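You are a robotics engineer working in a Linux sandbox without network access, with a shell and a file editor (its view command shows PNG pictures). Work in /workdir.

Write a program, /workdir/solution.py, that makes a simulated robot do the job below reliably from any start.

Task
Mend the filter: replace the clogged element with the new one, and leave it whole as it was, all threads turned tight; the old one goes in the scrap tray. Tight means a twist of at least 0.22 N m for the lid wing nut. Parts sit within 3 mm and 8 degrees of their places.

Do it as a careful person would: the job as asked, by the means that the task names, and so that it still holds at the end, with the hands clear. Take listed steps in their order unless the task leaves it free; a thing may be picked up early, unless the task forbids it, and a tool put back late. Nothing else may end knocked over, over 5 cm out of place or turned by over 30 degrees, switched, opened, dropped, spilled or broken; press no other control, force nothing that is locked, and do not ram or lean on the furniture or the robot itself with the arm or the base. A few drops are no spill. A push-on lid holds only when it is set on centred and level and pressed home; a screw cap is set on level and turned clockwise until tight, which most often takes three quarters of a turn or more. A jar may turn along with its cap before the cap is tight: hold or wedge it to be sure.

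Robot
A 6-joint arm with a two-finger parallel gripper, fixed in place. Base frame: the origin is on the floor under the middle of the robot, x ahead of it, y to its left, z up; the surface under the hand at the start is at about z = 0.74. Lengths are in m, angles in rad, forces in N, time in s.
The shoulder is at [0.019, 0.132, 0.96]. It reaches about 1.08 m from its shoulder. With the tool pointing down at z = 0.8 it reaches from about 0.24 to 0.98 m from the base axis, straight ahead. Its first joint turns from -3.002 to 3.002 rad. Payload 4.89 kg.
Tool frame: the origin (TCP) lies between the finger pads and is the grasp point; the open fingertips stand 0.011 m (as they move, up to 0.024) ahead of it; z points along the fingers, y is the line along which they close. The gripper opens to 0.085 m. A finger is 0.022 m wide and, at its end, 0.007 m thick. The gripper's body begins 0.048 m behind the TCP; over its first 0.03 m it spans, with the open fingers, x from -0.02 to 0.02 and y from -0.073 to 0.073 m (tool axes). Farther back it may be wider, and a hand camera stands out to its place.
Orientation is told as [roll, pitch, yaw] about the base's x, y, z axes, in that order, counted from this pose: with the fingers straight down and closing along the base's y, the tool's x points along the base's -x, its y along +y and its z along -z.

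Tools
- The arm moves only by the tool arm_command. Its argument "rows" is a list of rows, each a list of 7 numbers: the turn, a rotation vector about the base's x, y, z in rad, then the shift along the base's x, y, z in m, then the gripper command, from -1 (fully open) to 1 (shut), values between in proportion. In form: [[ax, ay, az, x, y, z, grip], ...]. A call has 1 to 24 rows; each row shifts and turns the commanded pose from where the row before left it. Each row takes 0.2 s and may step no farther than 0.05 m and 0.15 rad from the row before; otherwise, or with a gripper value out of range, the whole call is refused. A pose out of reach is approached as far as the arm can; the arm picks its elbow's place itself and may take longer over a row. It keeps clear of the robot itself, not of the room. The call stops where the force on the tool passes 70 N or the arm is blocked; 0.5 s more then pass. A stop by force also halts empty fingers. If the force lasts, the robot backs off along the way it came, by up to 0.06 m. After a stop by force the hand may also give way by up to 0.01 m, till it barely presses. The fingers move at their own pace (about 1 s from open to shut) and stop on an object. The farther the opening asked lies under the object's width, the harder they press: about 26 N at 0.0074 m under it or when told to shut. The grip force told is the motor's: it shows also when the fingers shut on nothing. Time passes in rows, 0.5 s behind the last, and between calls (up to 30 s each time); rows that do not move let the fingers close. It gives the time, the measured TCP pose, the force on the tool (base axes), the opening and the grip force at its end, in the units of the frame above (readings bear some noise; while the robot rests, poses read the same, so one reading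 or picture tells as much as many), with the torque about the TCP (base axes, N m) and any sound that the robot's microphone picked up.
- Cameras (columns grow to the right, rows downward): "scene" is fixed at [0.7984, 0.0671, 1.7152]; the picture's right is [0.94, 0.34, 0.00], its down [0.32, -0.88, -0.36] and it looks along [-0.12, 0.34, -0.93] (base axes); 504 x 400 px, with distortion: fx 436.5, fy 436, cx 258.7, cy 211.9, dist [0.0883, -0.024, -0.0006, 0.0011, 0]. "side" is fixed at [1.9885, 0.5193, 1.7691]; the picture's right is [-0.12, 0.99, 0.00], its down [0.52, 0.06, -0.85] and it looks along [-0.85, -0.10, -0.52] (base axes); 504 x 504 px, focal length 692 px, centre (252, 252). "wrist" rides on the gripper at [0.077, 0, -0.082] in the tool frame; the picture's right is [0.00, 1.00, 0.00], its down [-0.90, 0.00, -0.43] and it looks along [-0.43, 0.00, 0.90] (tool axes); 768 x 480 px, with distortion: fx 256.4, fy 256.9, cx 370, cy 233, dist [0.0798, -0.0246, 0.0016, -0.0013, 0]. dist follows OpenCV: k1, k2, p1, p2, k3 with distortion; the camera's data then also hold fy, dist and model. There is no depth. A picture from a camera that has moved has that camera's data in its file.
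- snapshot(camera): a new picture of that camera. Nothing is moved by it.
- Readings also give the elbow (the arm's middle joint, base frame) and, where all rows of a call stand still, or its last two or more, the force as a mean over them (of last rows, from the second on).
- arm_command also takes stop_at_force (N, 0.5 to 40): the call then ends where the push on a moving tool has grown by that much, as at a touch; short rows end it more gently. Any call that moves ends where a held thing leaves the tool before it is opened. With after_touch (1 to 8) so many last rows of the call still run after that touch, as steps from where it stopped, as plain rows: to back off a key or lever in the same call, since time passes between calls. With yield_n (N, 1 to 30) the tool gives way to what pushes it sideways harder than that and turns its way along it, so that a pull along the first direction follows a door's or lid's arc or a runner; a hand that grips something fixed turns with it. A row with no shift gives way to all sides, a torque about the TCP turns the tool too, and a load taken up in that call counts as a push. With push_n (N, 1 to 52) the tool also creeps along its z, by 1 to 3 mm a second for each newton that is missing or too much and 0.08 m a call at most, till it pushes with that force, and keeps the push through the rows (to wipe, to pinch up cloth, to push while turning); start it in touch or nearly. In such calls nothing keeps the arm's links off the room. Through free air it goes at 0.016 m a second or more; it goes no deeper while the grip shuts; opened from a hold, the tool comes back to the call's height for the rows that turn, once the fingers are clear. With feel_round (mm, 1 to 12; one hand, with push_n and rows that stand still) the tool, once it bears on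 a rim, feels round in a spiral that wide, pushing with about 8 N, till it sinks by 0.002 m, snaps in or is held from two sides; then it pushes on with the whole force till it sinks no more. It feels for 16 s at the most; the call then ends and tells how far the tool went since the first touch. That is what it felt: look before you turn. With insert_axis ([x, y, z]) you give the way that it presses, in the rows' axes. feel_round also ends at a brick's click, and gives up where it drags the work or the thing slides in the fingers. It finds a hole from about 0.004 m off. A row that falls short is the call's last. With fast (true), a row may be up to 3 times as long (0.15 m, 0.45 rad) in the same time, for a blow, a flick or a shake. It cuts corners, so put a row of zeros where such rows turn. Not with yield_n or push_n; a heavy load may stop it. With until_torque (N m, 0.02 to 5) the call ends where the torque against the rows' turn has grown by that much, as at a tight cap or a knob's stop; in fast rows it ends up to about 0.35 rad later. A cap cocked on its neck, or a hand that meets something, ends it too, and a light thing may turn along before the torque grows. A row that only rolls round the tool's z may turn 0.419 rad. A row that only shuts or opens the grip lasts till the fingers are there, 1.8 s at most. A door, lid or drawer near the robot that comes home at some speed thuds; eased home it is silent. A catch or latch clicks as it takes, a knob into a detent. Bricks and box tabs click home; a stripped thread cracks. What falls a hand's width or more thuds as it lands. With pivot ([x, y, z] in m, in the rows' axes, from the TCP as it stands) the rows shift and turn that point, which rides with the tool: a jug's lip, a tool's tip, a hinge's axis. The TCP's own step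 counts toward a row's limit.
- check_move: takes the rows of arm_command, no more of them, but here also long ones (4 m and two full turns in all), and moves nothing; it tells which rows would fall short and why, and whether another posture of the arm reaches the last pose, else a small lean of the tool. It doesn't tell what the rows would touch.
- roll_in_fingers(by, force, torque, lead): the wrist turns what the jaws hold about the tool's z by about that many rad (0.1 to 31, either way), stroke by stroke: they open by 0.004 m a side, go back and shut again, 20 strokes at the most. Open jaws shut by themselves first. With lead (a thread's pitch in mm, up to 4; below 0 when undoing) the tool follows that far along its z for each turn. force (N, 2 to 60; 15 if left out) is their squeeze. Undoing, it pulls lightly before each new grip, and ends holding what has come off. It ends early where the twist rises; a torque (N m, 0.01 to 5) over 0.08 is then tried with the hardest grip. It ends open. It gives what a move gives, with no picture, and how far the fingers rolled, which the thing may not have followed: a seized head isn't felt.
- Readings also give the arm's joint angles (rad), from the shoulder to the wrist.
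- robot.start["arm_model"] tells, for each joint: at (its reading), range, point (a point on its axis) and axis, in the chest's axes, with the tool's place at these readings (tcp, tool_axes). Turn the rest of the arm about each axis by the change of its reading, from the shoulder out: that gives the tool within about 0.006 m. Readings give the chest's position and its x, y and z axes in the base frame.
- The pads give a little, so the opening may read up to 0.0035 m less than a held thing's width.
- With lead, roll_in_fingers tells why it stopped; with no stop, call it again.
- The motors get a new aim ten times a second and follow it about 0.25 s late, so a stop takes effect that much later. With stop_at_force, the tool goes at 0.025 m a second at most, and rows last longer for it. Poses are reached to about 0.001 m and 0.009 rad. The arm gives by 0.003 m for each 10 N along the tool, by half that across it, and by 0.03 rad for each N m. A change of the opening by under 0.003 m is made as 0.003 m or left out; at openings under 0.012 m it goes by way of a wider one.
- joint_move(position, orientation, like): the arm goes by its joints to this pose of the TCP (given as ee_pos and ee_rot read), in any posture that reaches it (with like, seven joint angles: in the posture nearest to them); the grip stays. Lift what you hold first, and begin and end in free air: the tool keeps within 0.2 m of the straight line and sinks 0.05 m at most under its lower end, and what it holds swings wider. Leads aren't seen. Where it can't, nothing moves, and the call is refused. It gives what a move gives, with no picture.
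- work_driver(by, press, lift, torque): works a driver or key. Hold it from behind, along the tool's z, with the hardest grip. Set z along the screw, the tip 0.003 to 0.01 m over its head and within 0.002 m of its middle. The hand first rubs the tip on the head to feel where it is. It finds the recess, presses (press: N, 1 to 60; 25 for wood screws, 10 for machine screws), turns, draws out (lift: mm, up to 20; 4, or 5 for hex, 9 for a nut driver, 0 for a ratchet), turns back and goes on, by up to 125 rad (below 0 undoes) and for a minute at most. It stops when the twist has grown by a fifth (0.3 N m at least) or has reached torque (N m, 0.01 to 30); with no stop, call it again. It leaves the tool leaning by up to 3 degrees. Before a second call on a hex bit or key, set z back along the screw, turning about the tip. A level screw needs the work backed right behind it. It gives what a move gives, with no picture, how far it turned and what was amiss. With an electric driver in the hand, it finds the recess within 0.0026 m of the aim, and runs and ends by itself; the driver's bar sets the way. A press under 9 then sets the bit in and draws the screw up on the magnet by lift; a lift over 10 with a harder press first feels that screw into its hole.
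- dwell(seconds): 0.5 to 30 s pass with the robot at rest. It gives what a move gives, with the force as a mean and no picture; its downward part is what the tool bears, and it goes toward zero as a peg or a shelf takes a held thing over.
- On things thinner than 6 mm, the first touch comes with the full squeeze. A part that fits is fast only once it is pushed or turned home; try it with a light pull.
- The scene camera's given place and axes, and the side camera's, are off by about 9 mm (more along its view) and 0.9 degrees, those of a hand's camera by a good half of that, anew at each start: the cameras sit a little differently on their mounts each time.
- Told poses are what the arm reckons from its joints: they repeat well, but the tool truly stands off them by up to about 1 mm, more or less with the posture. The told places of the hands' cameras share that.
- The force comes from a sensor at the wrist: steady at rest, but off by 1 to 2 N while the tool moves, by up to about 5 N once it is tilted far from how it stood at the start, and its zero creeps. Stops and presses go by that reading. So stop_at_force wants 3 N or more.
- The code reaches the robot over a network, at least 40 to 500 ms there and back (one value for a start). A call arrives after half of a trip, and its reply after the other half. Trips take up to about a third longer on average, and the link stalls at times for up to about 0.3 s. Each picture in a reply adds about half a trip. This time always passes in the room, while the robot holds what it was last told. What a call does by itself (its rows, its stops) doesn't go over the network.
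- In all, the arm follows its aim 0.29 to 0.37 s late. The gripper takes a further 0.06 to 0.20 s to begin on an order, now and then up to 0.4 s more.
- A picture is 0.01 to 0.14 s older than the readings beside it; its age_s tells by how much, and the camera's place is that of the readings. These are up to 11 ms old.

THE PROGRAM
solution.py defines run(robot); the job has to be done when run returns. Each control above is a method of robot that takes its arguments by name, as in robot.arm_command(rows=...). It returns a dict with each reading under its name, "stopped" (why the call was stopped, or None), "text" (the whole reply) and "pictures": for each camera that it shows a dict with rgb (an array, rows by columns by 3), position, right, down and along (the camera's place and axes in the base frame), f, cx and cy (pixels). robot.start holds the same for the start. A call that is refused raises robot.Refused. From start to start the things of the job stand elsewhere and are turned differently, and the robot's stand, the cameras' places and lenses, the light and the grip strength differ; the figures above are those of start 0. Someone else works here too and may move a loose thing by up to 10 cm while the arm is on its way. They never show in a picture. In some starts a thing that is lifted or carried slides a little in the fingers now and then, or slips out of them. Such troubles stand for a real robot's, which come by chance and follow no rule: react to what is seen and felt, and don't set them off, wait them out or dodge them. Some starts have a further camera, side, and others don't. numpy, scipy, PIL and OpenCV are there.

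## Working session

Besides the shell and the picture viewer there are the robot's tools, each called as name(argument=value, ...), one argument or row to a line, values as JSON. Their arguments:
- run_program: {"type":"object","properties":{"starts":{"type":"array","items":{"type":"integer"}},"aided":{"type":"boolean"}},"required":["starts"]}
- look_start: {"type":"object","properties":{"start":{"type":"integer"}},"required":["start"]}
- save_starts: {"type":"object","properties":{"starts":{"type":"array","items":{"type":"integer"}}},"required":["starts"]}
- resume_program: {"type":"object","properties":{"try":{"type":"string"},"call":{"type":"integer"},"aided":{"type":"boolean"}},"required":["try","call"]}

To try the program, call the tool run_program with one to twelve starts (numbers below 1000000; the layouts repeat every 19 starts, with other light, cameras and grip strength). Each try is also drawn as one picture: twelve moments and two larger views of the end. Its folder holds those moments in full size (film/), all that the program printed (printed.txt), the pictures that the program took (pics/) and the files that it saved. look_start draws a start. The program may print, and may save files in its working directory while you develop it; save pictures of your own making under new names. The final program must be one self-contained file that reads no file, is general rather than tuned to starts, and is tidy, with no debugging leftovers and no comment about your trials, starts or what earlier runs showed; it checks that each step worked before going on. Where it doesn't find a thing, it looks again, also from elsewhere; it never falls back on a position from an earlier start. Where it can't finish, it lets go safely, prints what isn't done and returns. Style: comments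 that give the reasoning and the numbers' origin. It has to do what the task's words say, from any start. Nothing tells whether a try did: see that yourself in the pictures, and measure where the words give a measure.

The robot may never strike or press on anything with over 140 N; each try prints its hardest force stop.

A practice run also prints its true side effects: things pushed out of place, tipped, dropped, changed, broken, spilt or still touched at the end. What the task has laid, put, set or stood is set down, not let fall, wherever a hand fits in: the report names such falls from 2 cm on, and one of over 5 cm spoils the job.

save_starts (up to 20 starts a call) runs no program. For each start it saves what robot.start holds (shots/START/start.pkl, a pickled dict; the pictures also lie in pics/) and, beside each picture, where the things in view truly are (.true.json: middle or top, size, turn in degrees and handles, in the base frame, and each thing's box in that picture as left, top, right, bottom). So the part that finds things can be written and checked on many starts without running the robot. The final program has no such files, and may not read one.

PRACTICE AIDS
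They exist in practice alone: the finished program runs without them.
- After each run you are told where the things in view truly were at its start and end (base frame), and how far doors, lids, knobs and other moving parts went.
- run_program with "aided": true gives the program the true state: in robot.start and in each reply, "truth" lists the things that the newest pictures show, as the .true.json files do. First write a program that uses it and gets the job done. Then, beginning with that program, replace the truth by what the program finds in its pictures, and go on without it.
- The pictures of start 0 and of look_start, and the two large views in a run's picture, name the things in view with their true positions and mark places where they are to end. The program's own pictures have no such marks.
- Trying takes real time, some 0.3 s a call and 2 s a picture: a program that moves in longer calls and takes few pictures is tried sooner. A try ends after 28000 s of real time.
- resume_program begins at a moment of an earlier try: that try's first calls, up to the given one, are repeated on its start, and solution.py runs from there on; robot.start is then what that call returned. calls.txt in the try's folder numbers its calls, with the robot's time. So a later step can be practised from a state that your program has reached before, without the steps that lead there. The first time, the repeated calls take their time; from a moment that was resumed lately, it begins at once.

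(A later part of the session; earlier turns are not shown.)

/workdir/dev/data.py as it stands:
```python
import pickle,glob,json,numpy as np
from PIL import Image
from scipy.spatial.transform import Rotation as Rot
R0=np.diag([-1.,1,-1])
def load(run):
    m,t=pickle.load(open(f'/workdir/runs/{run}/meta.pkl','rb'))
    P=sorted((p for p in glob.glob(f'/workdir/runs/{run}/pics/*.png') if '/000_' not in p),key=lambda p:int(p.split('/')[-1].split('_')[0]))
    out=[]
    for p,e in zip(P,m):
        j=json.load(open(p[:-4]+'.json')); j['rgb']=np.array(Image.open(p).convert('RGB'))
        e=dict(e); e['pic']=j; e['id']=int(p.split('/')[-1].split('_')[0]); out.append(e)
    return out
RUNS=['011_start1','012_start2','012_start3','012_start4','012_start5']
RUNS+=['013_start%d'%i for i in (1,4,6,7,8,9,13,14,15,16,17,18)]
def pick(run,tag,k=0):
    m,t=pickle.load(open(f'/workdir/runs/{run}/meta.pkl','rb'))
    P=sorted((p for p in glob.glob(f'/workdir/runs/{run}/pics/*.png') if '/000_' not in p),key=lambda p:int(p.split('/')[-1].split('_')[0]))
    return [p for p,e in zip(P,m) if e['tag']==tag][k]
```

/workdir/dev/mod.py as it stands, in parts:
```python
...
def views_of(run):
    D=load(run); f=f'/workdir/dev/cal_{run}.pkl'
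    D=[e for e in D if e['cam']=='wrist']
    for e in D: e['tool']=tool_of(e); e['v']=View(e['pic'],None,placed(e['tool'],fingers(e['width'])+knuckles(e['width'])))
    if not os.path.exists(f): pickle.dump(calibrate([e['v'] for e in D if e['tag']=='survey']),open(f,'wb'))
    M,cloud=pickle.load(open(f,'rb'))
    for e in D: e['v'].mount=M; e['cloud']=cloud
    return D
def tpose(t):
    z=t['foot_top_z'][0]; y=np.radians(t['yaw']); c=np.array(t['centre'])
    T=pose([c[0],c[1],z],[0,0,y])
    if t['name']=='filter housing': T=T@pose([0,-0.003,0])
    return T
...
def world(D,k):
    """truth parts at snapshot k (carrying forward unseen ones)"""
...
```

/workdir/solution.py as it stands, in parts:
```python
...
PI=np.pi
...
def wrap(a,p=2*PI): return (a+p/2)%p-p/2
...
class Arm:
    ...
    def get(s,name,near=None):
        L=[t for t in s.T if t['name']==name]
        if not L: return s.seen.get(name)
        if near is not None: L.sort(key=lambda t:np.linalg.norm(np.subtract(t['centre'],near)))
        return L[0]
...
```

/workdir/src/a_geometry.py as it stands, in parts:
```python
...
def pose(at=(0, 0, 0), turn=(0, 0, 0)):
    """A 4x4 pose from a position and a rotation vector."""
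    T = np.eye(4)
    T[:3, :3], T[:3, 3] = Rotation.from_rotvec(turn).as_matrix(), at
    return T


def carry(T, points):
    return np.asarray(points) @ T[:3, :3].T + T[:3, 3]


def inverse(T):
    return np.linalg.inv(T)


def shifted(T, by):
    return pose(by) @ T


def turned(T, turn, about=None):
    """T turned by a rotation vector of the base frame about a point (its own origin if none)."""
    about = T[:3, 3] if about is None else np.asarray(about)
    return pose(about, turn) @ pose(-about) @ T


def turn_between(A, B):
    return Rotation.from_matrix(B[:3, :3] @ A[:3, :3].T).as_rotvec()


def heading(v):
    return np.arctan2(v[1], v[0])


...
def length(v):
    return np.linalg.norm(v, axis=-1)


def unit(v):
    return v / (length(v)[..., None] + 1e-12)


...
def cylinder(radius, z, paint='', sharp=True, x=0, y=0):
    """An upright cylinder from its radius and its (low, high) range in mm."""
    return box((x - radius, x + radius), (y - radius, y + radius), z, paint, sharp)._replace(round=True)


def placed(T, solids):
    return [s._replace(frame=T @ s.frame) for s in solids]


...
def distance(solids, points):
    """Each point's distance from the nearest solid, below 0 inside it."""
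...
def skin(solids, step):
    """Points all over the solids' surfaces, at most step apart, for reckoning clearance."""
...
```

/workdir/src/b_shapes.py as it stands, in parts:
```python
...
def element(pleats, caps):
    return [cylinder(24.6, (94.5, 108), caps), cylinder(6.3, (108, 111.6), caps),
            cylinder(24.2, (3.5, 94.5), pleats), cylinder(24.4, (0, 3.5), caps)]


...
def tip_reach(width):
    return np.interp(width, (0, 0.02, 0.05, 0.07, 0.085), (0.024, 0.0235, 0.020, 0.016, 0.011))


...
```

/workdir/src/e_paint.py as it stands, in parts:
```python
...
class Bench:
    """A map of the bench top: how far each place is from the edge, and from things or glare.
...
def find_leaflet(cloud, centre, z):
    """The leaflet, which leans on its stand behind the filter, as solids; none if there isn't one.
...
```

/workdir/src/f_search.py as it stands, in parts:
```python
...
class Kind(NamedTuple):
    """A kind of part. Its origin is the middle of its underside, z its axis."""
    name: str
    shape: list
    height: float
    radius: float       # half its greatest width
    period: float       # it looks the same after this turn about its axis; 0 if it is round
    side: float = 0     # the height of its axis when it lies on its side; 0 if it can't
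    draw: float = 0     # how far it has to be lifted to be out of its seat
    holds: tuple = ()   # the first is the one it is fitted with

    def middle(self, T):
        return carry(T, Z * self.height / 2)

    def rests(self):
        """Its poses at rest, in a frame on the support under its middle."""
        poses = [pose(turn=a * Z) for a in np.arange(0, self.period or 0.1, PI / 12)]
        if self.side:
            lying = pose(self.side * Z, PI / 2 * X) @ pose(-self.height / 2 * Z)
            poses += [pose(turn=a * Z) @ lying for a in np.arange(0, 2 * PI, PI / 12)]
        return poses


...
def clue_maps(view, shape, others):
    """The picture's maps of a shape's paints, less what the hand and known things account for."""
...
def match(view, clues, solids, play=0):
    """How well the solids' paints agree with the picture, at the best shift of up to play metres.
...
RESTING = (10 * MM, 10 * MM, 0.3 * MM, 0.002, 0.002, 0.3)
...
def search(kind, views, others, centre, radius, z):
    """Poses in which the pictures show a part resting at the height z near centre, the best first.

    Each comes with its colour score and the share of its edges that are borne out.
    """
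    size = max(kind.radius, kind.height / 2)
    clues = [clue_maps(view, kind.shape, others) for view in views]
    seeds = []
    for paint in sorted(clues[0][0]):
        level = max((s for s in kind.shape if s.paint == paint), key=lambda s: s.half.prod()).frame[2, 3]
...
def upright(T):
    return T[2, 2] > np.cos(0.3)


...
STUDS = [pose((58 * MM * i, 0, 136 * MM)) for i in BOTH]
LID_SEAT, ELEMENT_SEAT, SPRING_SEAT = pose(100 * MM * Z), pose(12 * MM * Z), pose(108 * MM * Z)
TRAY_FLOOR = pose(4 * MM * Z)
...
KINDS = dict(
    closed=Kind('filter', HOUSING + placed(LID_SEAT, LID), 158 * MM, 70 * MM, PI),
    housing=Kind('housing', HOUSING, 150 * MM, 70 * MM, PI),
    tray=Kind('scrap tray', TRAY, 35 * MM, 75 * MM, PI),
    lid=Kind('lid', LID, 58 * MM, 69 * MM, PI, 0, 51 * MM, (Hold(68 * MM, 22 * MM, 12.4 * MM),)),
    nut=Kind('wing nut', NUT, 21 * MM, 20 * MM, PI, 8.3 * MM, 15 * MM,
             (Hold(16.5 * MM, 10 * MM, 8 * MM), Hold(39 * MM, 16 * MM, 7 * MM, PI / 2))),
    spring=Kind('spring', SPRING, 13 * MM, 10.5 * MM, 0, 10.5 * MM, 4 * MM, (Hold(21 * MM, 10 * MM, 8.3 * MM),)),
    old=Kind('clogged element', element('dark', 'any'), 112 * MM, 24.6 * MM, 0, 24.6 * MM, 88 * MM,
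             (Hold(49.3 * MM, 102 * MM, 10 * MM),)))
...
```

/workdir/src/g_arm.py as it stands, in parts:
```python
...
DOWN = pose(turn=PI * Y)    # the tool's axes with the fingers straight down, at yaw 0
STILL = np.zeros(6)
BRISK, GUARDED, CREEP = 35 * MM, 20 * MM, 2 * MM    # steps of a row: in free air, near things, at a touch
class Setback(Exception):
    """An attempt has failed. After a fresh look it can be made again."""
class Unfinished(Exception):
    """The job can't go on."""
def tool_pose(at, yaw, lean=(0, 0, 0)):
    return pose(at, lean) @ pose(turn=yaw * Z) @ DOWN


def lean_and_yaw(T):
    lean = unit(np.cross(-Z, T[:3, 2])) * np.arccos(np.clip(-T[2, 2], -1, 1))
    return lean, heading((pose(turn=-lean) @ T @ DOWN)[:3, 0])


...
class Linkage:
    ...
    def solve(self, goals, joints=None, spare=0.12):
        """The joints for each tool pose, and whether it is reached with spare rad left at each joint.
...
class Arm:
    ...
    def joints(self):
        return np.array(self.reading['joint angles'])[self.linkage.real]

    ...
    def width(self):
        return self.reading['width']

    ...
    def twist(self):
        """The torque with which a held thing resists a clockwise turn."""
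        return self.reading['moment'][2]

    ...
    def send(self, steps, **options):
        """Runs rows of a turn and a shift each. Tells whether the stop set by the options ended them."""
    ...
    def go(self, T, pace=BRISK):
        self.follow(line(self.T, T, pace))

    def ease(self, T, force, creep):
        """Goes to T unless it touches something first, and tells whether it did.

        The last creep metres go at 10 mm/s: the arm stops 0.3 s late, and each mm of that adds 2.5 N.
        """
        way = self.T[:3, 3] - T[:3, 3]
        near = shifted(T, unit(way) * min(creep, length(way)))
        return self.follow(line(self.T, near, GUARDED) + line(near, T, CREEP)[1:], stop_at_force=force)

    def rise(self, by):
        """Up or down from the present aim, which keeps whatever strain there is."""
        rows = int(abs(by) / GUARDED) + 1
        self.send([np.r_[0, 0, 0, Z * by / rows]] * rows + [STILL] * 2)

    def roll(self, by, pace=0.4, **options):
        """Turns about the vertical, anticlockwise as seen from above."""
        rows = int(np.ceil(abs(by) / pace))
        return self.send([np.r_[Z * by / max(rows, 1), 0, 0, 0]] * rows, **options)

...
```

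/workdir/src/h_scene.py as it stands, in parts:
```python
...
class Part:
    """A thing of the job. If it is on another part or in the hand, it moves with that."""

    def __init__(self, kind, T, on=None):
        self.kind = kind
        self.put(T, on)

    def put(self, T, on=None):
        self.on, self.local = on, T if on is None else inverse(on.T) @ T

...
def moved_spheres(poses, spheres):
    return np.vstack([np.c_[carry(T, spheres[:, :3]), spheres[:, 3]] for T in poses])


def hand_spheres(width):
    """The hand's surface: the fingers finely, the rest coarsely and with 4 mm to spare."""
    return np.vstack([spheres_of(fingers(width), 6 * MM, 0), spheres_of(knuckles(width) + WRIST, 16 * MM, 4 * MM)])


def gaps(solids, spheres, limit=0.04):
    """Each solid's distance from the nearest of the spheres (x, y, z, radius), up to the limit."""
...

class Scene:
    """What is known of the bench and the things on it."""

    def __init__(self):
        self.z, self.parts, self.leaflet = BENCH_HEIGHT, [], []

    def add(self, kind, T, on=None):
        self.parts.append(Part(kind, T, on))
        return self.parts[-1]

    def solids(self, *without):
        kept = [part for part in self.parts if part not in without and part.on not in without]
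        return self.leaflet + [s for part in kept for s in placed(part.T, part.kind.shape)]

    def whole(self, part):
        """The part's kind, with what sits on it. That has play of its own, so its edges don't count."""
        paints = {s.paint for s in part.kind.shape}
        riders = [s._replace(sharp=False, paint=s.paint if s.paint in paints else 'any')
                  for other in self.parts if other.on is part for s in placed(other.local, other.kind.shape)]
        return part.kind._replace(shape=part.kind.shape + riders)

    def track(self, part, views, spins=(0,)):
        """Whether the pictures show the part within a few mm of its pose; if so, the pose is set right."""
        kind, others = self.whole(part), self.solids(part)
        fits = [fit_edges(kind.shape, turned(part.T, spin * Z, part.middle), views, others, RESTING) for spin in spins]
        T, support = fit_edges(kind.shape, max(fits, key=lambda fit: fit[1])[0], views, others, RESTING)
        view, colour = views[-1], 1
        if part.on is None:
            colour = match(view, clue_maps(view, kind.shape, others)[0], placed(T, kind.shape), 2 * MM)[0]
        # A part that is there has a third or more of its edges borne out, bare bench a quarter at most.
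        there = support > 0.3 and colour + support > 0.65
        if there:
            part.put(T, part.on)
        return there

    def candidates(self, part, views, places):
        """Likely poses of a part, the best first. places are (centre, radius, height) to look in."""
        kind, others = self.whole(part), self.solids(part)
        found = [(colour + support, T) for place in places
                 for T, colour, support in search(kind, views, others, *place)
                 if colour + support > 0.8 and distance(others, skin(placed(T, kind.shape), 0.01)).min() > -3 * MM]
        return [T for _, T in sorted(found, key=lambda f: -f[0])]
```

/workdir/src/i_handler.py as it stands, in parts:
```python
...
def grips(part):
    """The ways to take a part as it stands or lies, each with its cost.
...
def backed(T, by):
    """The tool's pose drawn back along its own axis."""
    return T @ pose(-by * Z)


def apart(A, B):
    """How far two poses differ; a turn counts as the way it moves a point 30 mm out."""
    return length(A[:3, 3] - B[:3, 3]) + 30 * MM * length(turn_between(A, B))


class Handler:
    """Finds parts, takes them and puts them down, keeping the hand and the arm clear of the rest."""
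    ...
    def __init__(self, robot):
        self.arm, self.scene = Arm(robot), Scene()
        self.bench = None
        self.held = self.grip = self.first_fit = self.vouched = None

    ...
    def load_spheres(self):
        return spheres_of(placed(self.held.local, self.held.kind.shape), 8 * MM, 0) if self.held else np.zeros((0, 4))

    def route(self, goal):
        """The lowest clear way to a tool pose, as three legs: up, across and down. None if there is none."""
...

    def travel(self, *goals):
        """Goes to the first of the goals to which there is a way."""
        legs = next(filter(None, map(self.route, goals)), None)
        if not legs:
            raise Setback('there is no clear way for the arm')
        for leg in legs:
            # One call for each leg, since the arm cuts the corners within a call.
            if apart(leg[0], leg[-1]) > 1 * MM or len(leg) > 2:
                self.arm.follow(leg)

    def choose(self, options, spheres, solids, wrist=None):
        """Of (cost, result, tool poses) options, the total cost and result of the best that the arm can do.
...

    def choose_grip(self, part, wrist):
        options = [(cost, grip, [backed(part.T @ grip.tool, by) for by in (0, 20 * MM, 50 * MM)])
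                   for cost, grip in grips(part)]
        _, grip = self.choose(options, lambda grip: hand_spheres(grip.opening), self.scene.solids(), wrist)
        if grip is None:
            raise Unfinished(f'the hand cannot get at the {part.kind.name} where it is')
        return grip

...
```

```bash
cd /workdir/src; python - <<'E'
p='/workdir/src/f_search.py'; s=open(p).read()
s=s.replace('''    draw: float = 0     # how far it has to be lifted to be out of its seat
''','''    draw: float = 0     # how far it has to be lifted to be out of its seat
    play: float = 0     # how far it can be off its seat's middle
''')
s=s.replace('''    def rests(self):''','''    def spins(self):
        """Turns from which to begin a fit, since one that begins 4 mm off at the rim may stick."""
        return np.array([0, 1, -1]) * 4.5 * MM / self.radius if self.period else [0]

    def rests(self):''')
s=s.replace("PI, 0, 51 * MM, (Hold","PI, 0, 51 * MM, 1 * MM, (Hold").replace("8.3 * MM, 15 * MM,","8.3 * MM, 15 * MM, 0.05 * MM,").replace("10.5 * MM, 4 * MM, (Hold","10.5 * MM, 4 * MM, 2 * MM,\n                (Hold").replace("24.6 * MM, 88 * MM,","24.6 * MM, 88 * MM, 2 * MM,")
open(p,'w').write(s)
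p='/workdir/src/h_scene.py'; s=open(p).read()
s=s.replace('''    def __init__(self, kind, T, on=None):
        self.kind = kind
        self.put(T, on)
''','''    def __init__(self, kind):
        self.kind, self.on, self.local = kind, None, np.eye(4)
''')
a=s.index("class Scene:")
s=s[:a]+'''class Scene:
    """What is known of the bench and the things on it. A part that is held or lost isn't listed."""

    def __init__(self):
        self.z, self.parts, self.leaflet = BENCH_HEIGHT, [], []

    def add(self, part, T, on=None):
        self.drop(part)
        self.parts.append(part)
        part.put(T, on)

    def drop(self, part):
        self.parts = [other for other in self.parts if other is not part]

    def solids(self, without=None):
        kept = [part for part in self.parts if part is not without]
        return self.leaflet + [s for part in kept if part.on is None or part.on in kept
                               for s in placed(part.T, part.kind.shape)]

    def whole(self, part):
        """The part's kind, with what sits on it. That has play of its own, so its edges don't count."""
        paints = {s.paint for s in part.kind.shape}
        riders = [s._replace(sharp=False, paint=s.paint if s.paint in paints else 'any')
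                  for other in self.parts if other.on is part for s in placed(other.local, other.kind.shape)]
        return part.kind._replace(shape=part.kind.shape + riders)

    def colour(self, part, T, view):
        shape = self.whole(part).shape
        return match(view, clue_maps(view, shape, self.solids(part))[0], placed(T, shape), 2 * MM)[0]

    def track(self, part, views, spins=None):
        """Whether the pictures show the part within a few mm of its pose; if so, the pose is set right."""
        shape, others = self.whole(part).shape, self.solids(part)
        slack = (part.kind.play,) * 2 + RESTING[2:] if part.on else RESTING
        fits = [fit_edges(shape, turned(part.T, spin * Z, part.middle), views, others, slack)
                for spin in (part.kind.spins() if spins is None else spins)]
        T, support = fit_edges(shape, max(fits, key=lambda fit: fit[1])[0], views, others, slack)
        # A part that is there has a third or more of its edges borne out, bare bench a quarter at most.
        # In a seat too little of it may show to judge its colour.
        there = support > 0.3 and (part.on is not None or support + self.colour(part, T, views[-1]) > 0.65)
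        if there:
            part.put(T, part.on)
        return there

    def candidates(self, part, views, places):
        """Likely poses of a part, the best first. places are (centre, radius, height) to look in."""
        kind, others = self.whole(part), self.solids(part)
        found = [(colour + support, T) for place in places
                 for T, colour, support in search(kind, views, others, *place)
                 if colour + support > 0.8 and distance(others, skin(placed(T, kind.shape), 0.01)).min() > -3 * MM]
        return [T for _, T in sorted(found, key=lambda f: -f[0])]
'''
open(p,'w').write(s)

p='/workdir/src/i_handler.py'; s=open(p).read()
s=s.replace("self.held = self.grip = self.first_fit = self.vouched = None","self.held = self.grip = self.vouched = None")
a=s.index("    def choose_grip(self")
s=s[:a]+'''    def choose_grip(self, part, wrist=None):
        options = [(cost, grip, [backed(part.T @ grip.tool, by) for by in (0, 20 * MM, 50 * MM)])
                   for cost, grip in grips(part)]
        return self.choose(options, lambda grip: hand_spheres(grip.opening), self.scene.solids(), wrist)

    def choose_spin(self, T, spins, solids, load, wrist=None):
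        """The best way round for the held part to stand at T, with room to let go, as a cost and a pose."""
        spheres, options = np.vstack([hand_spheres(self.grip.opening), load]), []
        for spin in spins:
            tool = T @ pose(turn=spin * Z) @ inverse(self.held.local)
            options.append((0, T @ pose(turn=spin * Z), [tool, shifted(tool, self.HOVER * Z), backed(tool, 0.06)]))
        return self.choose(options, lambda _: spheres, solids, wrist)

    def choose_spot(self, barred):
        """Where on the bench to stand the held part: close by, well inland, and with room round it."""
        kind, bench = self.held.kind, self.bench
        solids, load, probe = self.scene.solids() + barred, self.load_spheres(), Part(kind)
        spots = bench.grid[::8, ::8].reshape(-1, 3)
        size = (kind.radius + kind.holds[0].width / 2) / 2
        room = np.minimum(bench.at(bench.room, spots) + 0.01, distance(solids, spots + 0.02 * Z)) - size
        inland = bench.at(bench.inland, spots) - kind.radius
        costs = (2 * length((spots - self.held.middle)[:, :2])
                 + 25 * np.maximum(0.04 - room, 0) + 20 * np.maximum(0.06 - inland, 0))
        best, spot = np.inf, None
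        for i in np.argsort(costs):
            if min(room[i], inland[i]) > 5 * MM and costs[i] < best:
                cost, T = self.choose_spin(pose(spots[i]), np.arange(0, 2 * PI, PI / 8), solids, load)
                if not self.grip.working and cost + costs[i] < best:
                    probe.put(T)
                    cost += self.choose_grip(probe)[0]      # the next grip there should be the working one
                if cost + costs[i] < best:
                    best, spot = cost + costs[i], T
        if spot is None:
            raise Unfinished(f'there is no room for the {kind.name} on the bench')
        return spot

    # ------------------------------------------------------------------------- looking

    def look(self):
        """A picture. If it shows that the held part has slid in the fingers, that is noted."""
        view, part = self.arm.look(), self.held
        if part:
            # The pads leave it free to slide along the tool's x and z and to turn about y and z.
            T, slack = part.T, (3 * MM, 0.5 * MM, 3 * MM, 0.01, 0.08, 0.1)
            for reach in (10, 6):
                T, support = fit_edges(part.kind.shape, T, [view], [], slack, self.arm.T[:3, :3], reach)
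            # Fits of a part that sits fast scatter by up to 2 mm and 0.08 rad.
            slid = length(part.kind.middle(T) - part.middle) > 3 * MM or length(T[:3, 2] - part.T[:3, 2]) > 0.12
            if slid and support > 0.4:
                part.put(T, self.arm)
                self.grip = self.grip._replace(tool=inverse(part.local), working=False)
            view.hand += placed(part.T, part.kind.shape)
        return view

    def look_from(self, point, height, turn, pitch=0.0):
        """A picture from over a point, or from as near as the arm can come. turn counts from the arm's heading."""
        def vantage(up, back):
            at = np.r_[point[:2] - back * unit(point[:2]), self.scene.z + height + up + hanging]
            yaw = self.arm.linkage.solve([tool_pose(at, heading(at))])[0][0, 0] + turn
            return pose(at, yaw * Z) @ pose(turn=pitch * Y) @ DOWN

        hanging = self.held.local[2, 3] if self.held else 0
        offsets = sorted(itertools.product((0, 0.04, 0.08, 0.14, 0.22), (0, 0.05, 0.1, 0.18, 0.3)), key=sum)
        self.travel(itertools.starmap(vantage, offsets))
        return self.look()

    def confirm(self, part, views):
        """Whether a part is where it was thought to be. If not, its pose is new and the hand may have moved."""
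        before = part.T
        if part.on and not self.confirm(part.on, views):
            return False
        if self.scene.track(part, views):
            return apart(before, part.T) < 5 * MM
        if part is not self.vouched:
            self.find(part)
            return False
        return True

    def places(self, part, centre):
        """Where near centre a part may have come to rest, as (centre, radius, height)."""
        return [(centre, 0.17, self.scene.z)]

    def seats(self, part):
        """Seats into which a part may have fallen, as (pose, what that is on)."""
        return []

    def find(self, part):
        """Looks for a part round the place where it was last known, and then in wider rings.

        If it turns out not to have moved, it is vouched for: one poor view of it doesn't count again.
        """
        scene, before, last = self.scene, part.T, part.middle
        rings = [last + r * np.array([np.cos(a), np.sin(a), 0])
                 for r, n in ((0, 1), (0.17, 6), (0.36, 10)) for a in np.arange(n) * 2 * PI / n]
        scene.drop(part)
        for centre in rings:
            if centre is not rings[0] and self.bench.at(self.bench.inland, centre) < 0:
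                continue
            views = [self.look_from(centre, 0.21, turn) for turn in (-2, 0, 2)]
            guesses = [(T, None) for T in scene.candidates(part, views, self.places(part, centre))[:3]]
            for T, on in self.seats(part) + guesses:
                scene.add(part, T, on)
                if scene.track(part, views, np.arange(0, PI, PI / 12) if on and part.kind.side else None):
                    height = part.middle[2] - scene.z + part.kind.height / 2 + 0.07
                    if scene.track(part, [self.look_from(part.middle, height, turn) for turn in (1, -1)]):
                        self.vouched = part if length((before - part.T)[:3, 3]) < 4 * MM else None
                        return
                scene.drop(part)
        raise Unfinished(f'the {part.kind.name} is nowhere to be seen')

    # ------------------------------------------------------------------------- taking and putting

    def clear_of(self, part):
        """How far back from its grip the hand has its fingertips 10 mm clear of the part."""
        outline = carry(inverse(self.grip.tool), skin(part.kind.shape, 0.02))
        return tip_reach(self.grip.opening) - outline[:, 2].min() + 10 * MM

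    def reach(self, part, wrist=None):
        """Brings the open fingers round a part.

        Someone may move it at any moment, so it is looked at from above, from close by and once more
        when the fingers are round it, and the approach begins afresh if it has moved.
        """
        arm = self.arm
        for _ in range(8):
            _, grip = self.choose_grip(part, wrist)
            if grip is None:
                raise Unfinished(f'the hand cannot get at the {part.kind.name} where it is')
            self.grip, arm.opening = grip, grip.opening
            clear = self.clear_of(part)
            self.travel(backed(part.T @ grip.tool, clear + more) for more in (0.05, 0.03, 0.08, 0.01))
            views, hover = [self.look()], arm.T
            if not self.confirm(part, views):
                continue
            if not arm.ease(backed(part.T @ grip.tool, clear), 5):
                views.append(self.look())
                if not (self.confirm(part, views[1:]) and self.confirm(part, views)):
                    continue
                if not arm.ease(part.T @ grip.tool, 4, creep=8 * MM):
                    if part.on or part is self.vouched or self.scene.colour(part, part.T, self.look()) > 0.2:
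                        return
            arm.go(hover, GUARDED)
            self.find(part.on or part)
        raise Setback(f'the fingers did not get round the {part.kind.name}')

    def squeeze(self, part):
        self.arm.grip(0)
        self.vouched = None
        # The pads give, so the opening reads up to 3.5 mm less than the part's width.
        if not -4 * MM < self.arm.width - self.grip.width < 2.5 * MM:
            raise Setback(f'the fingers did not close on the {part.kind.name}')

    def take(self, part):
        """Notes that the gripped part now goes with the hand. The pads have centred it between them."""
        self.scene.drop(part)
        part.put(part.T, self.arm)
        part.local[1, 3] -= (part.local @ self.grip.tool)[1, 3]
        self.held, self.arm.held_width = part, self.arm.width

    def pick(self, part):
        self.reach(part)
        self.squeeze(part)
        seated = part.on
        self.take(part)
        self.arm.go(backed(self.arm.T, part.kind.draw + 0.02 if seated else 0.04), GUARDED)

    def fetch(self, part):
        """Takes a part with its working grip. If it lies or is hard to get at, it is first stood elsewhere."""
        for _ in range(3):
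            self.pick(part)
            if self.grip.working:
                return
            self.park()
        raise Setback(f'the {part.kind.name} could not be taken squarely')

    def let_go(self, T, on=None):
        """Leaves the held part at the height and tilt of the pose T, draws back, and sees that it stays."""
        part, arm = self.held, self.arm
        spin = heading(part.T[:3, 0]) - heading(T[:3, 0])
        self.scene.add(part, shifted(turned(T, spin * Z), (part.T - T)[:3, 3] * (1, 1, 0)), on)
        self.held = self.vouched = None
        arm.grip(self.grip.opening)
        arm.go(backed(arm.T, self.clear_of(part) + 0.04), GUARDED)
        self.confirm(part, [self.look()])

    def over(self, T, height):
        """The tool's pose that has the held part this high over the pose T."""
        return shifted(T, height * Z) @ inverse(self.held.local)

    def set_down(self, T):
        """Stands the held part at T. It is let go only if it is felt to bear on something at that height."""
        self.travel([self.over(T, self.HOVER)])
        self.look()
        touched = self.arm.ease(self.over(T, -6 * MM), 4, creep=16 * MM)
        if touched and self.held.T[2, 3] < T[2, 3] + 8 * MM:
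            self.let_go(T)
        else:
            self.arm.go(self.over(T, self.HOVER), GUARDED)
        return self.held is None

    def reserved(self):
        """Solids that stand for room that will be needed later."""
        return []

    def park(self):
        barred = self.reserved()
        for _ in range(4):
            spot = self.choose_spot(barred)
            if self.set_down(spot):
                return
            barred += placed(spot, [cylinder(30, (0, 25))])
        raise Unfinished(f'the {self.held.kind.name} found no footing on the bench')

    def insert(self, guide, seat, wrist=None):
        """Lowers the held part into a seat, given in the guide's frame, until it is felt to be home."""
        arm, part = self.arm, self.held
        spins = np.arange(0, 2 * PI, PI if part.kind.side == 0 else PI / 12)
        _, T = self.choose_spin(guide.T @ seat, spins, self.scene.solids(), np.zeros((0, 4)), wrist)
        if T is None:
            raise Unfinished(f'the hand has no room to fit the {part.kind.name}')
        seat, draw = inverse(guide.T) @ T, part.kind.draw
        for _ in range(4):
            self.travel(self.over(guide.T @ seat, draw + more) for more in (0.035, 0.05))
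            views = [self.look()]
            if self.confirm(guide, views):
                arm.ease(self.over(guide.T @ seat, draw + 0.012), 4)
                views.append(self.look())
                if self.confirm(guide, views[1:]) and self.confirm(guide, views):
                    break
        else:
            raise Setback(f'the {guide.kind.name} does not keep still')
        if not self.grip.working:
            raise Setback(f'the {part.kind.name} slid in the fingers')
        T = guide.T @ seat
        arm.go(self.over(T, draw + 3 * MM), 2 * CREEP)
        arm.ease(self.over(T, -4 * MM), 4, creep=1)
        if part.T[2, 3] > T[2, 3] + 2 * MM:
            # It bears on a rim: feel round for the opening, then go on down from there.
            arm.send([STILL] * 3, push_n=6, feel_round=3)
            if part.T[2, 3] > T[2, 3] + 2 * MM:
                arm.ease(shifted(arm.T, Z * (T[2, 3] - 4 * MM - part.T[2, 3])), 4, creep=1)
        if abs(part.T[2, 3] - T[2, 3]) > 2 * MM:
            raise Setback(f'the {part.kind.name} did not go home')
        return T
'''
s=s.replace("    def travel(self, *goals):","    def travel(self, goals):")
open(p,'w').write(s)
p='/workdir/src/g_arm.py'; s=open(p).read()
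s=s.replace("def ease(self, T, force, creep):","def ease(self, T, force, creep=0.0):")
open(p,'w').write(s)
E
cat > j_job.py <<'E'


# ----------------------------------------------------------------------------- the job

class Job(Handler):
    """The steps of the leaflet: nuts, lid, spring and element off, the new element in, and back again."""
    # Views as (height over the bench, turn, pitch). The high ones clear anything on the bench. The
    # turns and pitches differ widely, because only that tells the camera's place on the hand.
    HIGH_VIEWS = (0.36, 0, 0), (0.34, -1.2, 0.4), (0.36, -2.4, 0), (0.34, -1.2, -0.3), (0.34, 0.4, 0.4), \
        (0.36, 1.5, 0), (0.34, 2.4, 0.3)
    LOW_VIEWS = (0.21, 2.4, 0), (0.21, 1.1, 0.3), (0.21, -0.5, 0)
    THREAD = 4.5 * MM       # from where a nut's thread takes down to the lid
    HALF_TURN = 0.5 * MM    # the thread's pitch is 1 mm
    PASSING = 50 * MM       # the opening at which the pads pass round the wings
    TIGHT = 0.4

    def __init__(self, robot):
        super().__init__(robot)
        self.housing, self.lid, self.spring, self.old, self.new, self.tray = (
            Part(KINDS[name]) for name in ('housing', 'lid', 'spring', 'old', 'new', 'tray'))
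        self.nuts = [Part(KINDS['nut']) for _ in STUDS]

    # ------------------------------------------------------------------------- the first look round

    def survey(self):
        arm, scene = self.arm, self.scene
        views = [arm.view(picture) for name, picture in arm.robot.start['pictures'].items() if name != 'side']
        found = search(KINDS['closed'], views, [], arm.T[:3, 3], 0.6, scene.z)
        centres = [T[:3, 3] for T, _, _ in found[:2]] + [arm.T[:3, 3]]
        centres += [0.65 * np.array([np.cos(a), np.sin(a), 0]) for a in (0, 0.7, -0.7)]
        for centre in centres:
            views = [self.look_from(centre, *view) for view in self.HIGH_VIEWS]
            cloud = self.calibrate(views)
            found = search(KINDS['closed'], views, [], centre, 0.5, scene.z)
            if found and found[0][1] + found[0][2] > 0.95:
                break
        else:
            raise Unfinished('the filter is nowhere to be seen')
        T = found[0][0]
        if length((T[:3, 3] - centre)[:2]) > 0.1:
            views += [self.look_from(T[:3, 3], *view) for view in self.HIGH_VIEWS]
            cloud = self.calibrate(views)
        scene.leaflet = find_leaflet(cloud, T[:3, 3], scene.z)
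        scene.add(self.housing, T)
        for part, seat in ((self.old, ELEMENT_SEAT), (self.spring, ELEMENT_SEAT @ SPRING_SEAT), (self.lid, LID_SEAT),
                           *zip(self.nuts, STUDS)):
            scene.add(part, T @ seat, self.housing)
        views += [self.look_from(T[:3, 3], *view) for view in self.LOW_VIEWS]
        self.calibrate(views)
        T, _ = fit_edges(KINDS['closed'].shape, T, views, [], (5 * MM, 5 * MM, 5 * MM, 0.001, 0.001, 0.1))
        # The fit's height scatters by 0.5 mm, so a smaller difference from the told one means nothing.
        scene.z += (T[2, 3] - scene.z) * (abs(T[2, 3] - scene.z) > 1.5 * MM)
        self.housing.put(pose((*T[:2, 3], scene.z), heading(T[:3, 0]) * Z))
        self.bench = Bench(views, T[:3, 3], scene.z)
        for nut in self.nuts:
            if not scene.track(nut, views[-3:], np.arange(0, PI, PI / 12)):
                raise Unfinished('a wing nut is not on its stud')
        for part in (self.tray, self.new):
            guesses = scene.candidates(part, views, [(T[:3, 3], 0.45, scene.z)])
            scene.add(part, guesses[0] if guesses else self.housing.T)
            if not guesses:
                self.find(part)

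    def calibrate(self, views):
        self.arm.mount, cloud = calibrate(views)
        for view in views:
            view.mount = self.arm.mount
        return cloud

    def places(self, part, centre):
        """Besides the bench: the tray's floor, the housing's plate, and the top of the lid or element."""
        housing, tray, z = self.housing.T[:3, 3], self.tray.T[:3, 3], self.scene.z
        more = [(tray, 0.09, z + 4 * MM), (housing, 0.08, z + 8 * MM)] if part.kind.side else []
        if part.kind.height < 0.03:
            more += [(housing, 0.04, z + (138 if self.lid.on is self.housing else 120) * MM)]
        return super().places(part, centre) + [place for place in more if length((place[0] - centre)[:2]) < 0.2]

    def seats(self, part):
        taken = [other.local[:3, 3] for other in self.scene.parts if other.on is self.housing]
        if part in self.nuts:
            seats = [shifted(stud, self.THREAD * Z) for stud in STUDS]
        else:
            seats = {self.lid: [LID_SEAT], self.spring: [ELEMENT_SEAT @ SPRING_SEAT],
                     self.old: [ELEMENT_SEAT], self.new: [ELEMENT_SEAT]}.get(part, [])
        return [(self.housing.T @ seat, self.housing) for seat in seats
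                if all(length(seat[:3, 3] - other) > 8 * MM for other in taken)]

    def reserved(self):
        return placed(self.tray.T @ TRAY_FLOOR, self.old.kind.shape) if self.old.on else []

    # ------------------------------------------------------------------------- the wing nuts

    def unscrew(self, nut):
        """Undoes a nut by half turns, after each of which its wings stand as they did, and takes it off."""
        arm = self.arm
        self.reach(nut, wrist=1.6)      # undoing turns the last joint down, so begin high in its range
        seat = self.housing.T @ min(STUDS, key=lambda stud: length((stud - nut.local)[:3, 3]))
        start, seated = arm.T[2, 3], nut.T[2, 3] < seat[2, 3] + 2 * MM
        for stroke in range(20):
            free = arm.lift_force
            self.squeeze(nut)
            # A tight nut turns 0.3 rad in the pads before they bear on its wings.
            turn = PI + 0.3 * (stroke == 0)
            arm.roll(min(turn, arm.joints[5] + 2.9))
            if stroke >= 6 or not seated:
                # Drawn up by 3 mm, a nut that is still on its thread pulls back with about 5 N.
                arm.rise(3 * MM)
                if arm.lift_force > free - 2.5:
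                    break
                arm.rise(-3 * MM)
            arm.grip(self.PASSING)
            arm.roll(-turn)
            arm.rise_to(start + seated * min((stroke + 1) * self.HALF_TURN, self.THREAD))
        else:
            raise Unfinished('a wing nut does not come off')
        nut.put(arm.T @ inverse(self.grip.tool))
        self.take(nut)
        if arm.ease(backed(arm.T, 0.012), 6, creep=1):
            raise Unfinished('a wing nut does not come off')
        arm.go(backed(arm.T, 0.02), GUARDED)

    def screw_on(self, nut, stud):
        """Sets a nut on its stud and runs it down by half turns until it meets the lid."""
        arm = self.arm
        self.fetch(nut)
        self.insert(self.housing, shifted(stud, self.THREAD * Z), wrist=-2.5)
        # From here on the stud holds the nut, and the hand turns about the stud's axis.
        seat, axis = self.housing.T @ stud, nut.T[:2, 3]
        self.scene.add(nut, shifted(seat, self.THREAD * Z), self.housing)
        self.held = None
        arm.grip(self.grip.opening)
        start = seat[2, 3] + self.THREAD + self.grip.tool[2, 3]
        arm.go(tool_pose((*axis, start), lean_and_yaw(arm.T)[1]))
        for stroke in range(14):
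            self.squeeze(nut)
            arm.rise(-1 * MM * (stroke < 2))    # some 2 N, so that the thread takes
            if arm.roll(-PI, 0.2, until_torque=0.15) or arm.twist > 0.15:
                break
            arm.grip(self.PASSING)
            arm.roll(PI)
            arm.rise_to(start - min((stroke + 1) * self.HALF_TURN, self.THREAD))
        else:
            raise Setback('a wing nut did not take its thread')
        if stroke < 4:
            raise Setback('a wing nut stuck on its way down')
        self.tighten(nut, seat)

    def tighten(self, nut, seat):
        """Turns the gripped nut on in small steps until it is tight, and lets go of it."""
        arm = self.arm
        while arm.twist < self.TIGHT:
            if arm.joints[5] > 2.9:
                raise Setback('the wrist ran out of travel before the wing nut was tight')
            arm.roll(-0.08)
        # The wings trail the hand by 0.4 rad under this twist.
        T = arm.T @ inverse(self.grip.tool)
        self.scene.add(nut, turned(seat, Z * (heading(T[:3, 0]) + 0.4 - heading(seat[:3, 0]))), self.housing)
        arm.grip(self.grip.opening)
        arm.go(backed(arm.T, 0.07), GUARDED)
        self.confirm(nut, [self.look()])

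    # ------------------------------------------------------------------------- the steps

    def take_off(self, part):
        if part in self.nuts and part.on:
            self.unscrew(part)
        else:
            self.pick(part)
        self.park()

    def scrap(self):
        self.fetch(self.old)
        for _ in range(4):
            _, T = self.choose_spin(self.tray.T @ TRAY_FLOOR, np.arange(0, 2 * PI, PI / 12), self.scene.solids(),
                                    np.zeros((0, 4)))
            if T is None:
                raise Unfinished('the hand has no room over the scrap tray')
            self.travel([self.over(T, self.HOVER)])
            if self.confirm(self.tray, [self.look()]) and self.set_down(T):
                break
        if self.held or abs(carry(inverse(self.tray.T), self.old.middle)[:2]).max() > 0.05:
            raise Setback('the clogged element is not in the scrap tray')

    def fit(self, part, guide, seat):
        self.fetch(part)
        self.let_go(self.insert(guide, seat), self.housing)
        if part.on is not self.housing:
            raise Setback(f'the {part.kind.name} did not stay in its seat')

    def fit_lid(self):
        """The lid hides the spring, and one that slipped may have knocked it off: so look first."""
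        if self.lid.on:
            self.take_off(self.lid)
        if self.spring.on:
            self.confirm(self.spring, [self.look_from(self.housing.middle, 0.2, 0)])
        if not self.spring.on:
            self.fit(self.spring, self.new, SPRING_SEAT)
        self.fit(self.lid, self.housing, LID_SEAT)

    def fit_nut(self, nut, stud):
        if nut.on:
            self.take_off(nut)
        self.screw_on(nut, stud)

    def steps(self):
        first, second = self.nuts
        return [('finding the parts', self.survey),
                ('taking off the first wing nut', lambda: self.take_off(first)),
                ('taking off the second wing nut', lambda: self.take_off(second)),
                ('taking off the lid', lambda: self.take_off(self.lid)),
                ('taking off the spring', lambda: self.take_off(self.spring)),
                ('putting the clogged element in the scrap tray', self.scrap),
                ('fitting the new element', lambda: self.fit(self.new, self.housing, ELEMENT_SEAT)),
                ('fitting the spring', lambda: self.fit(self.spring, self.new, SPRING_SEAT)),
                ('fitting the lid', self.fit_lid),
                ('tightening the first wing nut', lambda: self.fit_nut(first, STUDS[0])),
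                ('tightening the second wing nut', lambda: self.fit_nut(second, STUDS[1]))]

    def withdraw(self):
        """Draws the hand back until it, and what it holds, is clear of everything."""
        arm = self.arm
        if self.held and not arm.held_width:
            self.held.put(self.held.T)
            self.lost, self.held = self.held, None
        if self.grip and not self.held:
            arm.grip(self.grip.opening)
        spheres = np.vstack([hand_spheres(arm.width), self.load_spheres()])
        for by in np.arange(0.03, 0.17, 0.01):
            if gaps(self.scene.solids(), moved_spheres([backed(arm.T, by)], spheres)).min() > self.ROOM:
                break
        arm.go(backed(arm.T, by), GUARDED)

    def recover(self):
        """After a setback: a part still held is stood on the bench, one that was lost is found again."""
        self.withdraw()
        if self.held:
            self.park()
        for part in (self.housing, self.tray, self.lid, self.old, self.new, self.spring, *self.nuts):
            if self.bench and part not in self.scene.parts:
                self.find(part)

    def attempt(self, step):
        setback = None
        for _ in range(6):
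            try:
                if setback:
                    self.recover()
                return step()
            except Setback as reason:
                setback = reason
        raise Unfinished(setback)

    def leave(self):
        """Ends with nothing in the hand, and the hand well above the work."""
        try:
            self.withdraw()
            if self.held:
                self.park()
            self.arm.opening = 0.085
            self.look_from(self.arm.T[:3, 3], 0.3, 0)
        except (Setback, Unfinished) as reason:
            print(f'The hand could not be cleared: {reason}.')


def run(robot):
    job = Job(robot)
    steps = job.steps()
    try:
        while steps:
            job.attempt(steps[0][1])
            steps.pop(0)
        print('The filter is mended.')
    except (Unfinished, robot.Refused) as reason:
        print(f'Stopped, because {reason}. Not done: {"; ".join(name for name, _ in steps)}.')
    job.leave()
E
python - <<'E'
p='/workdir/src/g_arm.py'; s=open(p).read()
s=s.replace('''    def roll(self, by''','''    def rise_to(self, z):
        self.rise(z - self.T[2, 3])

    def roll(self, by''')
open(p,'w').write(s)
E
cat > /workdir/dev/tail.py <<'E'


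# ============================================================================= development logging
import functools, pickle, time, traceback
np.set_printoptions(precision=1, suppress=True, linewidth=250)
class DEV:
    log = None; n = 0; depth = 0; truth = []; job = None; t = 0; meta = []; last = {}
def say(*a):
    print('%3d %4.0f' % (DEV.n, DEV.t), ' ' * DEV.depth, *a, file=DEV.log, flush=True)
TRUE_NAMES = {'housing': 'filter housing', 'lid': 'filter lid', 'wing nut': 'lid wing nut', 'spring': 'filter spring', 'scrap tray': 'scrap tray', 'new element': 'new element', 'clogged element': 'clogged element'}
def versus(part, T=None):
    T = part.T if T is None else T
    m = part.kind.middle(T)
    L = [t for t in DEV.truth if t['name'] == TRUE_NAMES[part.kind.name]]
    if not L: return ''
    t = min(L, key=lambda t: length(t['centre'] - m)); c = np.array(t['centre'])
    if part.kind.name == 'housing': c = c - carry(pose(turn=np.radians(t['yaw']) * Z), [0, .0028, 0])
    return 'err %s yaw %.1f tilt %s' % ((m - c) * 1000, np.degrees(wrap(heading(T[:3, 0]) - np.radians(t['yaw']), PI)) if part.kind.period else 0, t['tilt'])
class Spy:
    def __init__(s, robot):
        s.r = robot; s.Refused = robot.Refused; s.start = robot.start; DEV.truth = robot.start.get('truth') or []
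    def arm_command(s, **k):
        r = s.r.arm_command(**k); DEV.n += 1; DEV.t = r['time']; DEV.last = r
        rows = np.array(k['rows']); opt = {a: b for a, b in k.items() if a != 'rows'}
        extra = [x[:150] for x in r['text'].split('\n') if x.split(':')[0] not in ('time','ee_pos','ee_rot','contact_force','moment','width','grasp_force','joint angles','elbow','chest position','chest axes',"joints allow a turn about the tool's z of",'mean force') and 'as much as' not in x]
        say('  .', len(rows), 'd', rows[:, 3:6].sum(0) * 1000, 'r %.2f' % rows[:, 2].sum(), opt or '', '->', np.array(r['ee_pos']) * 1000, 'w %.1f' % (r['width'] * 1000), 'F', np.array(r['contact_force']), 'Mz %.2f q6 %.2f' % (r['moment'][2], r['joint angles'][6]), *extra)
        return r
    def snapshot(s, **k):
        r = s.r.snapshot(**k); DEV.n += 1; DEV.truth = r.get('truth') or []
        l = DEV.last or s.start
        DEV.meta.append(dict(n=DEV.n, cam=k['camera'], truth=DEV.truth, stack=[f.name for f in traceback.extract_stack()], held=DEV.job.held and (DEV.job.held.kind.name, DEV.job.held.local.copy()), **{a: l[a] for a in ('ee_pos', 'ee_rot', 'width')}))
        return r
def traced(cls, name):
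    f = getattr(cls, name)
    @functools.wraps(f)
    def g(self, *a, **k):
        say('>', name, *[x.kind.name for x in a if isinstance(x, Part)]); DEV.depth += 1; t = time.process_time()
        try: r = f(self, *a, **k)
        except (Setback, Unfinished) as e:
            if not hasattr(e, 'told'): e.told = 1; say('!!', type(e).__name__, e)
            raise
        finally: DEV.depth -= 1
        if name == 'choose_grip' and r[1]: say('= cost %.2f' % r[0], 'opening %.0f' % (r[1].opening * 1000), 'working', r[1].working, 'cpu %.1f' % (time.process_time() - t))
        if name == 'choose_spot': say('= spot', carry(inverse(self.housing.T), r[:3, 3]) * 1000, 'cpu %.1f' % (time.process_time() - t))
        if name in ('take', 'let_go', 'survey', 'find'): 
            pickle.dump({k: v for k, v in vars(self).items() if k != 'arm'} | {'mount': self.arm.mount}, open('/dev/null', 'wb')) if 0 else None
        return r
    setattr(cls, name, g)
for _n in 'find reach pick fetch park set_down insert let_go choose_spot'.split(): traced(Handler, _n)
for _n in 'survey unscrew screw_on tighten take_off scrap fit fit_lid recover withdraw leave'.split(): traced(Job, _n)
_fit = fit_edges
def fit_edges(shape, T, views, others, slack, axes=np.eye(3), reach=6):
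    r = _fit(shape, T, views, others, slack, axes, reach); DEV.fit = r; return r
_colour = Scene.colour
def colour(self, part, T, view):
    DEV.colour = _colour(self, part, T, view); 
    if traceback.extract_stack()[-2].name == 'reach': say('colour at grip %.2f' % DEV.colour)
    return DEV.colour
Scene.colour = colour
_track = Scene.track
def track(self, part, views, spins=None):
    b = part.T; DEV.colour = 0; r = _track(self, part, views, spins)
    say('track' if r else 'TRACK FAILED', part.kind.name, len(views), 'pic', len(DEV.meta), 's %.2f c %.2f' % (DEV.fit[1], DEV.colour), 'moved', (DEV.fit[0] - b)[:3, 3] * 1000, '%.1f' % np.degrees(turn_between(b, DEV.fit[0])[2]), versus(part)); return r
Scene.track = track
_cands = Scene.candidates
def candidates(self, part, views, places):
    t = time.process_time(); r = _cands(self, part, views, places)
    say('candidates', part.kind.name, [(T[:3, 3] * 1000, upright(T), versus(part, T)) for T in r[:3]], 'cpu %.1f' % (time.process_time() - t)); return r
Scene.candidates = candidates
_look = Handler.look
def look(self):
    b = self.held and self.held.T; v = _look(self)
    if self.held:
        T, s = DEV.fit; R = self.arm.T[:3, :3]; k = self.held.kind
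        say('inhand', k.name, 'pic', len(DEV.meta), 's %.2f' % s, (k.middle(T) - k.middle(b)) @ R * 1000, np.degrees(turn_between(b, T) @ R), 'working' if self.grip.working else 'NOT WORKING', versus(self.held))
    return v
Handler.look = look
_grip = Handler.choose_grip
def choose_grip(self, part, wrist=None):
    t = time.process_time(); r = _grip(self, part, wrist)
    if part in self.scene.parts and r[1]: say('grip cost %.2f' % r[0], 'opening %.0f' % (r[1].opening * 1000), 'lean %.0f' % np.degrees(length(lean_and_yaw(part.T @ r[1].tool)[0])), 'cpu %.1f' % (time.process_time() - t))
    return r
Handler.choose_grip = choose_grip
def state_of(job):
    names = dict(housing=job.housing, lid=job.lid, spring=job.spring, old=job.old, new=job.new, tray=job.tray, nut0=job.nuts[0], nut1=job.nuts[1])
    return dict(n=DEV.n, z=job.scene.z, mount=job.arm.mount, leaflet=[tuple(s) for s in job.scene.leaflet], parts={k: (p.T, p.on is job.housing) for k, p in names.items()}, opening=job.arm.opening)
_attempt = Job.attempt
def attempt(self, step):
    r = _attempt(self, step); DEV.states.append(state_of(self)); say('STEP DONE', len(DEV.states))
    if len(DEV.states) == 1: pickle.dump(({k: (v.astype(np.float32) if k != 'z' else v) for k, v in vars(self.bench).items()}, DEV.start['arm_model'], {k: DEV.start[k] for k in ('chest position', 'chest axes')}), open('bench.pkl', 'wb'))
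    return r
Job.attempt = attempt
_init = Job.__init__
def init(self, robot): _init(self, robot); DEV.job = self
Job.__init__ = init
_run = run
def run(robot):
    DEV.log = open('log.txt', 'w'); DEV.n = DEV.depth = 0; DEV.meta = []; DEV.states = []; DEV.start = robot.start; DEV.last = {}
    try: _run(Spy(robot))
    except Exception:
        say(traceback.format_exc()); print(traceback.format_exc()[-600:])
    finally: pickle.dump((DEV.meta, DEV.states), open('meta.pkl', 'wb'))
E
cat > /workdir/build.sh <<'E'
#!/bin/bash
# build.sh [extra dev files...]
cd /workdir; cat src/*.py "$@" > solution.py; python -m pyflakes solution.py 2>/dev/null | head; python -c "import ast;ast.parse(open('solution.py').read())"; wc -l solution.py
E
chmod +x /workdir/build.sh; /workdir/build.sh dev/tail.py
```

```text
1677 solution.py
```

```bash
cd /workdir/dev; cat > t30.py <<'E'
from mod import *
import time
class Fake:
    def __init__(s,n): s.start=pickle.load(open(f'/workdir/shots/{n}/start.pkl','rb'))
    def arm_command(s,rows,**k):
        a=s.arm; T=a.T; q=a.joints
        for r in rows:
            assert length(r[:3])<0.15 and length(r[3:6])<0.05,r
            T=shifted(turned(T,r[:3]),r[3:6]); (q,),(ok,)=a.linkage.solve([T],q[None],0.0); assert ok
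        j=np.zeros(7); j[a.linkage.real]=q
        return dict(ee_pos=T[:3,3],ee_rot=Rotation.from_matrix((T@DOWN)[:3,:3]).as_euler('xyz'),width=a.opening,stopped=None,**{'joint angles':j})
for run in sys.argv[1:]:
    n=int(run.split('start')[1]); D=views_of(run); W=world(D,10); r=Fake(n); j=Job(r); r.arm=j.arm
    sv=[e['v'] for e in D if e['tag']=='survey']; H=tpose(W['housing']); sc=j.scene
    sc.leaflet=find_leaflet(D[0]['cloud'],H[:3,3],0.74); j.bench=Bench(sv,H[:3,3],0.74)
    sc.add(j.housing,H); sc.add(j.tray,tpose(W['tray'])); sc.add(j.new,tpose(W['new']))
    for p,seat in((j.old,ELEMENT_SEAT),(j.spring,ELEMENT_SEAT@SPRING_SEAT),(j.lid,LID_SEAT),*zip(j.nuts,STUDS)): sc.add(p,H@seat,j.housing)
    print(run,'housing r %.2f new r %.2f'%(length(H[:2,3]),length(j.new.T[:2,3])))
    j.look=lambda:None
    t=time.time()
    for v in j.HIGH_VIEWS+j.LOW_VIEWS:
        j.look_from(H[:3,3],*v); d=(j.arm.T-H)[:3,3]
        if length(d[:2])>0.001 or abs(d[2]-v[0])>0.001: print('  view',v,d)
    print('  views %.1fs'%(time.time()-t))
    def pickup(p):
        t=time.time(); c,g=j.choose_grip(p); t1=time.time()
        if g is None: print('  no grip',p.kind.name); return
        j.grip=g; j.arm.opening=g.opening
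        j.travel([backed(p.T@g.tool,j.clear_of(p)+0.05)]); j.arm.go(p.T@g.tool); t2=time.time()
        print('  %-16s cost %.2f open %.0f lean %.0f'%(p.kind.name,c,g.opening*1000,np.degrees(length(lean_and_yaw(j.arm.T)[0]))),'q',j.arm.joints,'%.1f+%.1fs'%(t1-t,t2-t1),end=' ')
        j.arm.opening=g.width; j.arm.send([STILL]); s=p.on; j.take(p); j.arm.go(backed(j.arm.T,p.kind.draw+0.02 if s else 0.04)); return True
    def down(p,T=None):
        t=time.time(); T=j.choose_spot(j.reserved()) if T is None else T; t1=time.time(); legs=j.route(j.over(T,j.HOVER)); j.travel([j.over(T,j.HOVER)]); j.arm.go(j.over(T,0))
        print('spot',carry(inverse(H),T[:3,3])[:2],'carry z %.3f'%legs[1][0][2,3],'q',j.arm.joints[[1,2,5]],'%.1f+%.1fs'%(t1-t,time.time()-t1))
        sc.add(p,T); j.held=None; j.arm.held_width=0; j.arm.opening=j.grip.opening; j.arm.go(backed(j.arm.T,j.clear_of(p)+0.04))
    for p in(*j.nuts,j.lid,j.spring): pickup(p); down(p)
    pickup(j.old); down(j.old,j.choose_spin(j.tray.T@TRAY_FLOOR,np.arange(0,7,.26),sc.solids(),np.zeros((0,4)))[1])
    pickup(j.new); down(j.new)
    for p in(j.nuts[0],j.spring,j.new):
        sc.add(p,pose((*p.T[:2,3],0.74))@p.kind.rests()[-5])
        if pickup(p): down(p)
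E
time python t30.py 012_start5 013_start6 013_start14
```

```text
012_start5 housing r 0.75 new r 0.98
  views 0.8s
  wing nut         cost 0.31 open 37 lean 0 q [ 0.38  0.71  1.22  1.93  1.57 -0.4 ] 0.0+0.1s spot [ 0.07 -0.1 ] carry z 0.937 q [ 0.95  1.15 -0.51] 0.9+0.1s
  wing nut         cost 0.30 open 37 lean 0 q [ 0.31  0.46  1.63  2.1   1.57 -0.47] 0.0+0.1s spot [-0.14  0.  ] carry z 0.937 q [ 0.54  1.98 -0.54] 0.2+0.1s
  lid              cost 0.39 open 85 lean 0 q [ 0.35  0.62  1.47  2.1   1.57 -0.43] 0.0+0.1s Traceback (most recent call last):
  File "/workdir/dev/t30.py", line 36, in <module>
    for p in(*j.nuts,j.lid,j.spring): pickup(p); down(p)
                                                 ~~~~^^^
  File "/workdir/dev/t30.py", line 33, in down
    t=time.time(); T=j.choose_spot(j.reserved()) if T is None else T; t1=time.time(); legs=j.route(j.over(T,j.HOVER)); j.travel([j.over(T,j.HOVER)]); j.arm.go(j.over(T,0))
                                                                                                                       ~~~~~~~~^^^^^^^^^^^^^^^^^^^^^
  File "/workdir/src/i_handler.py", line 85, in travel
    raise Setback('there is no clear way for the arm')
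mod.Setback: there is no clear way for the arm

real	0m4.792s
user	0m5.467s
sys	0m0.104s
```

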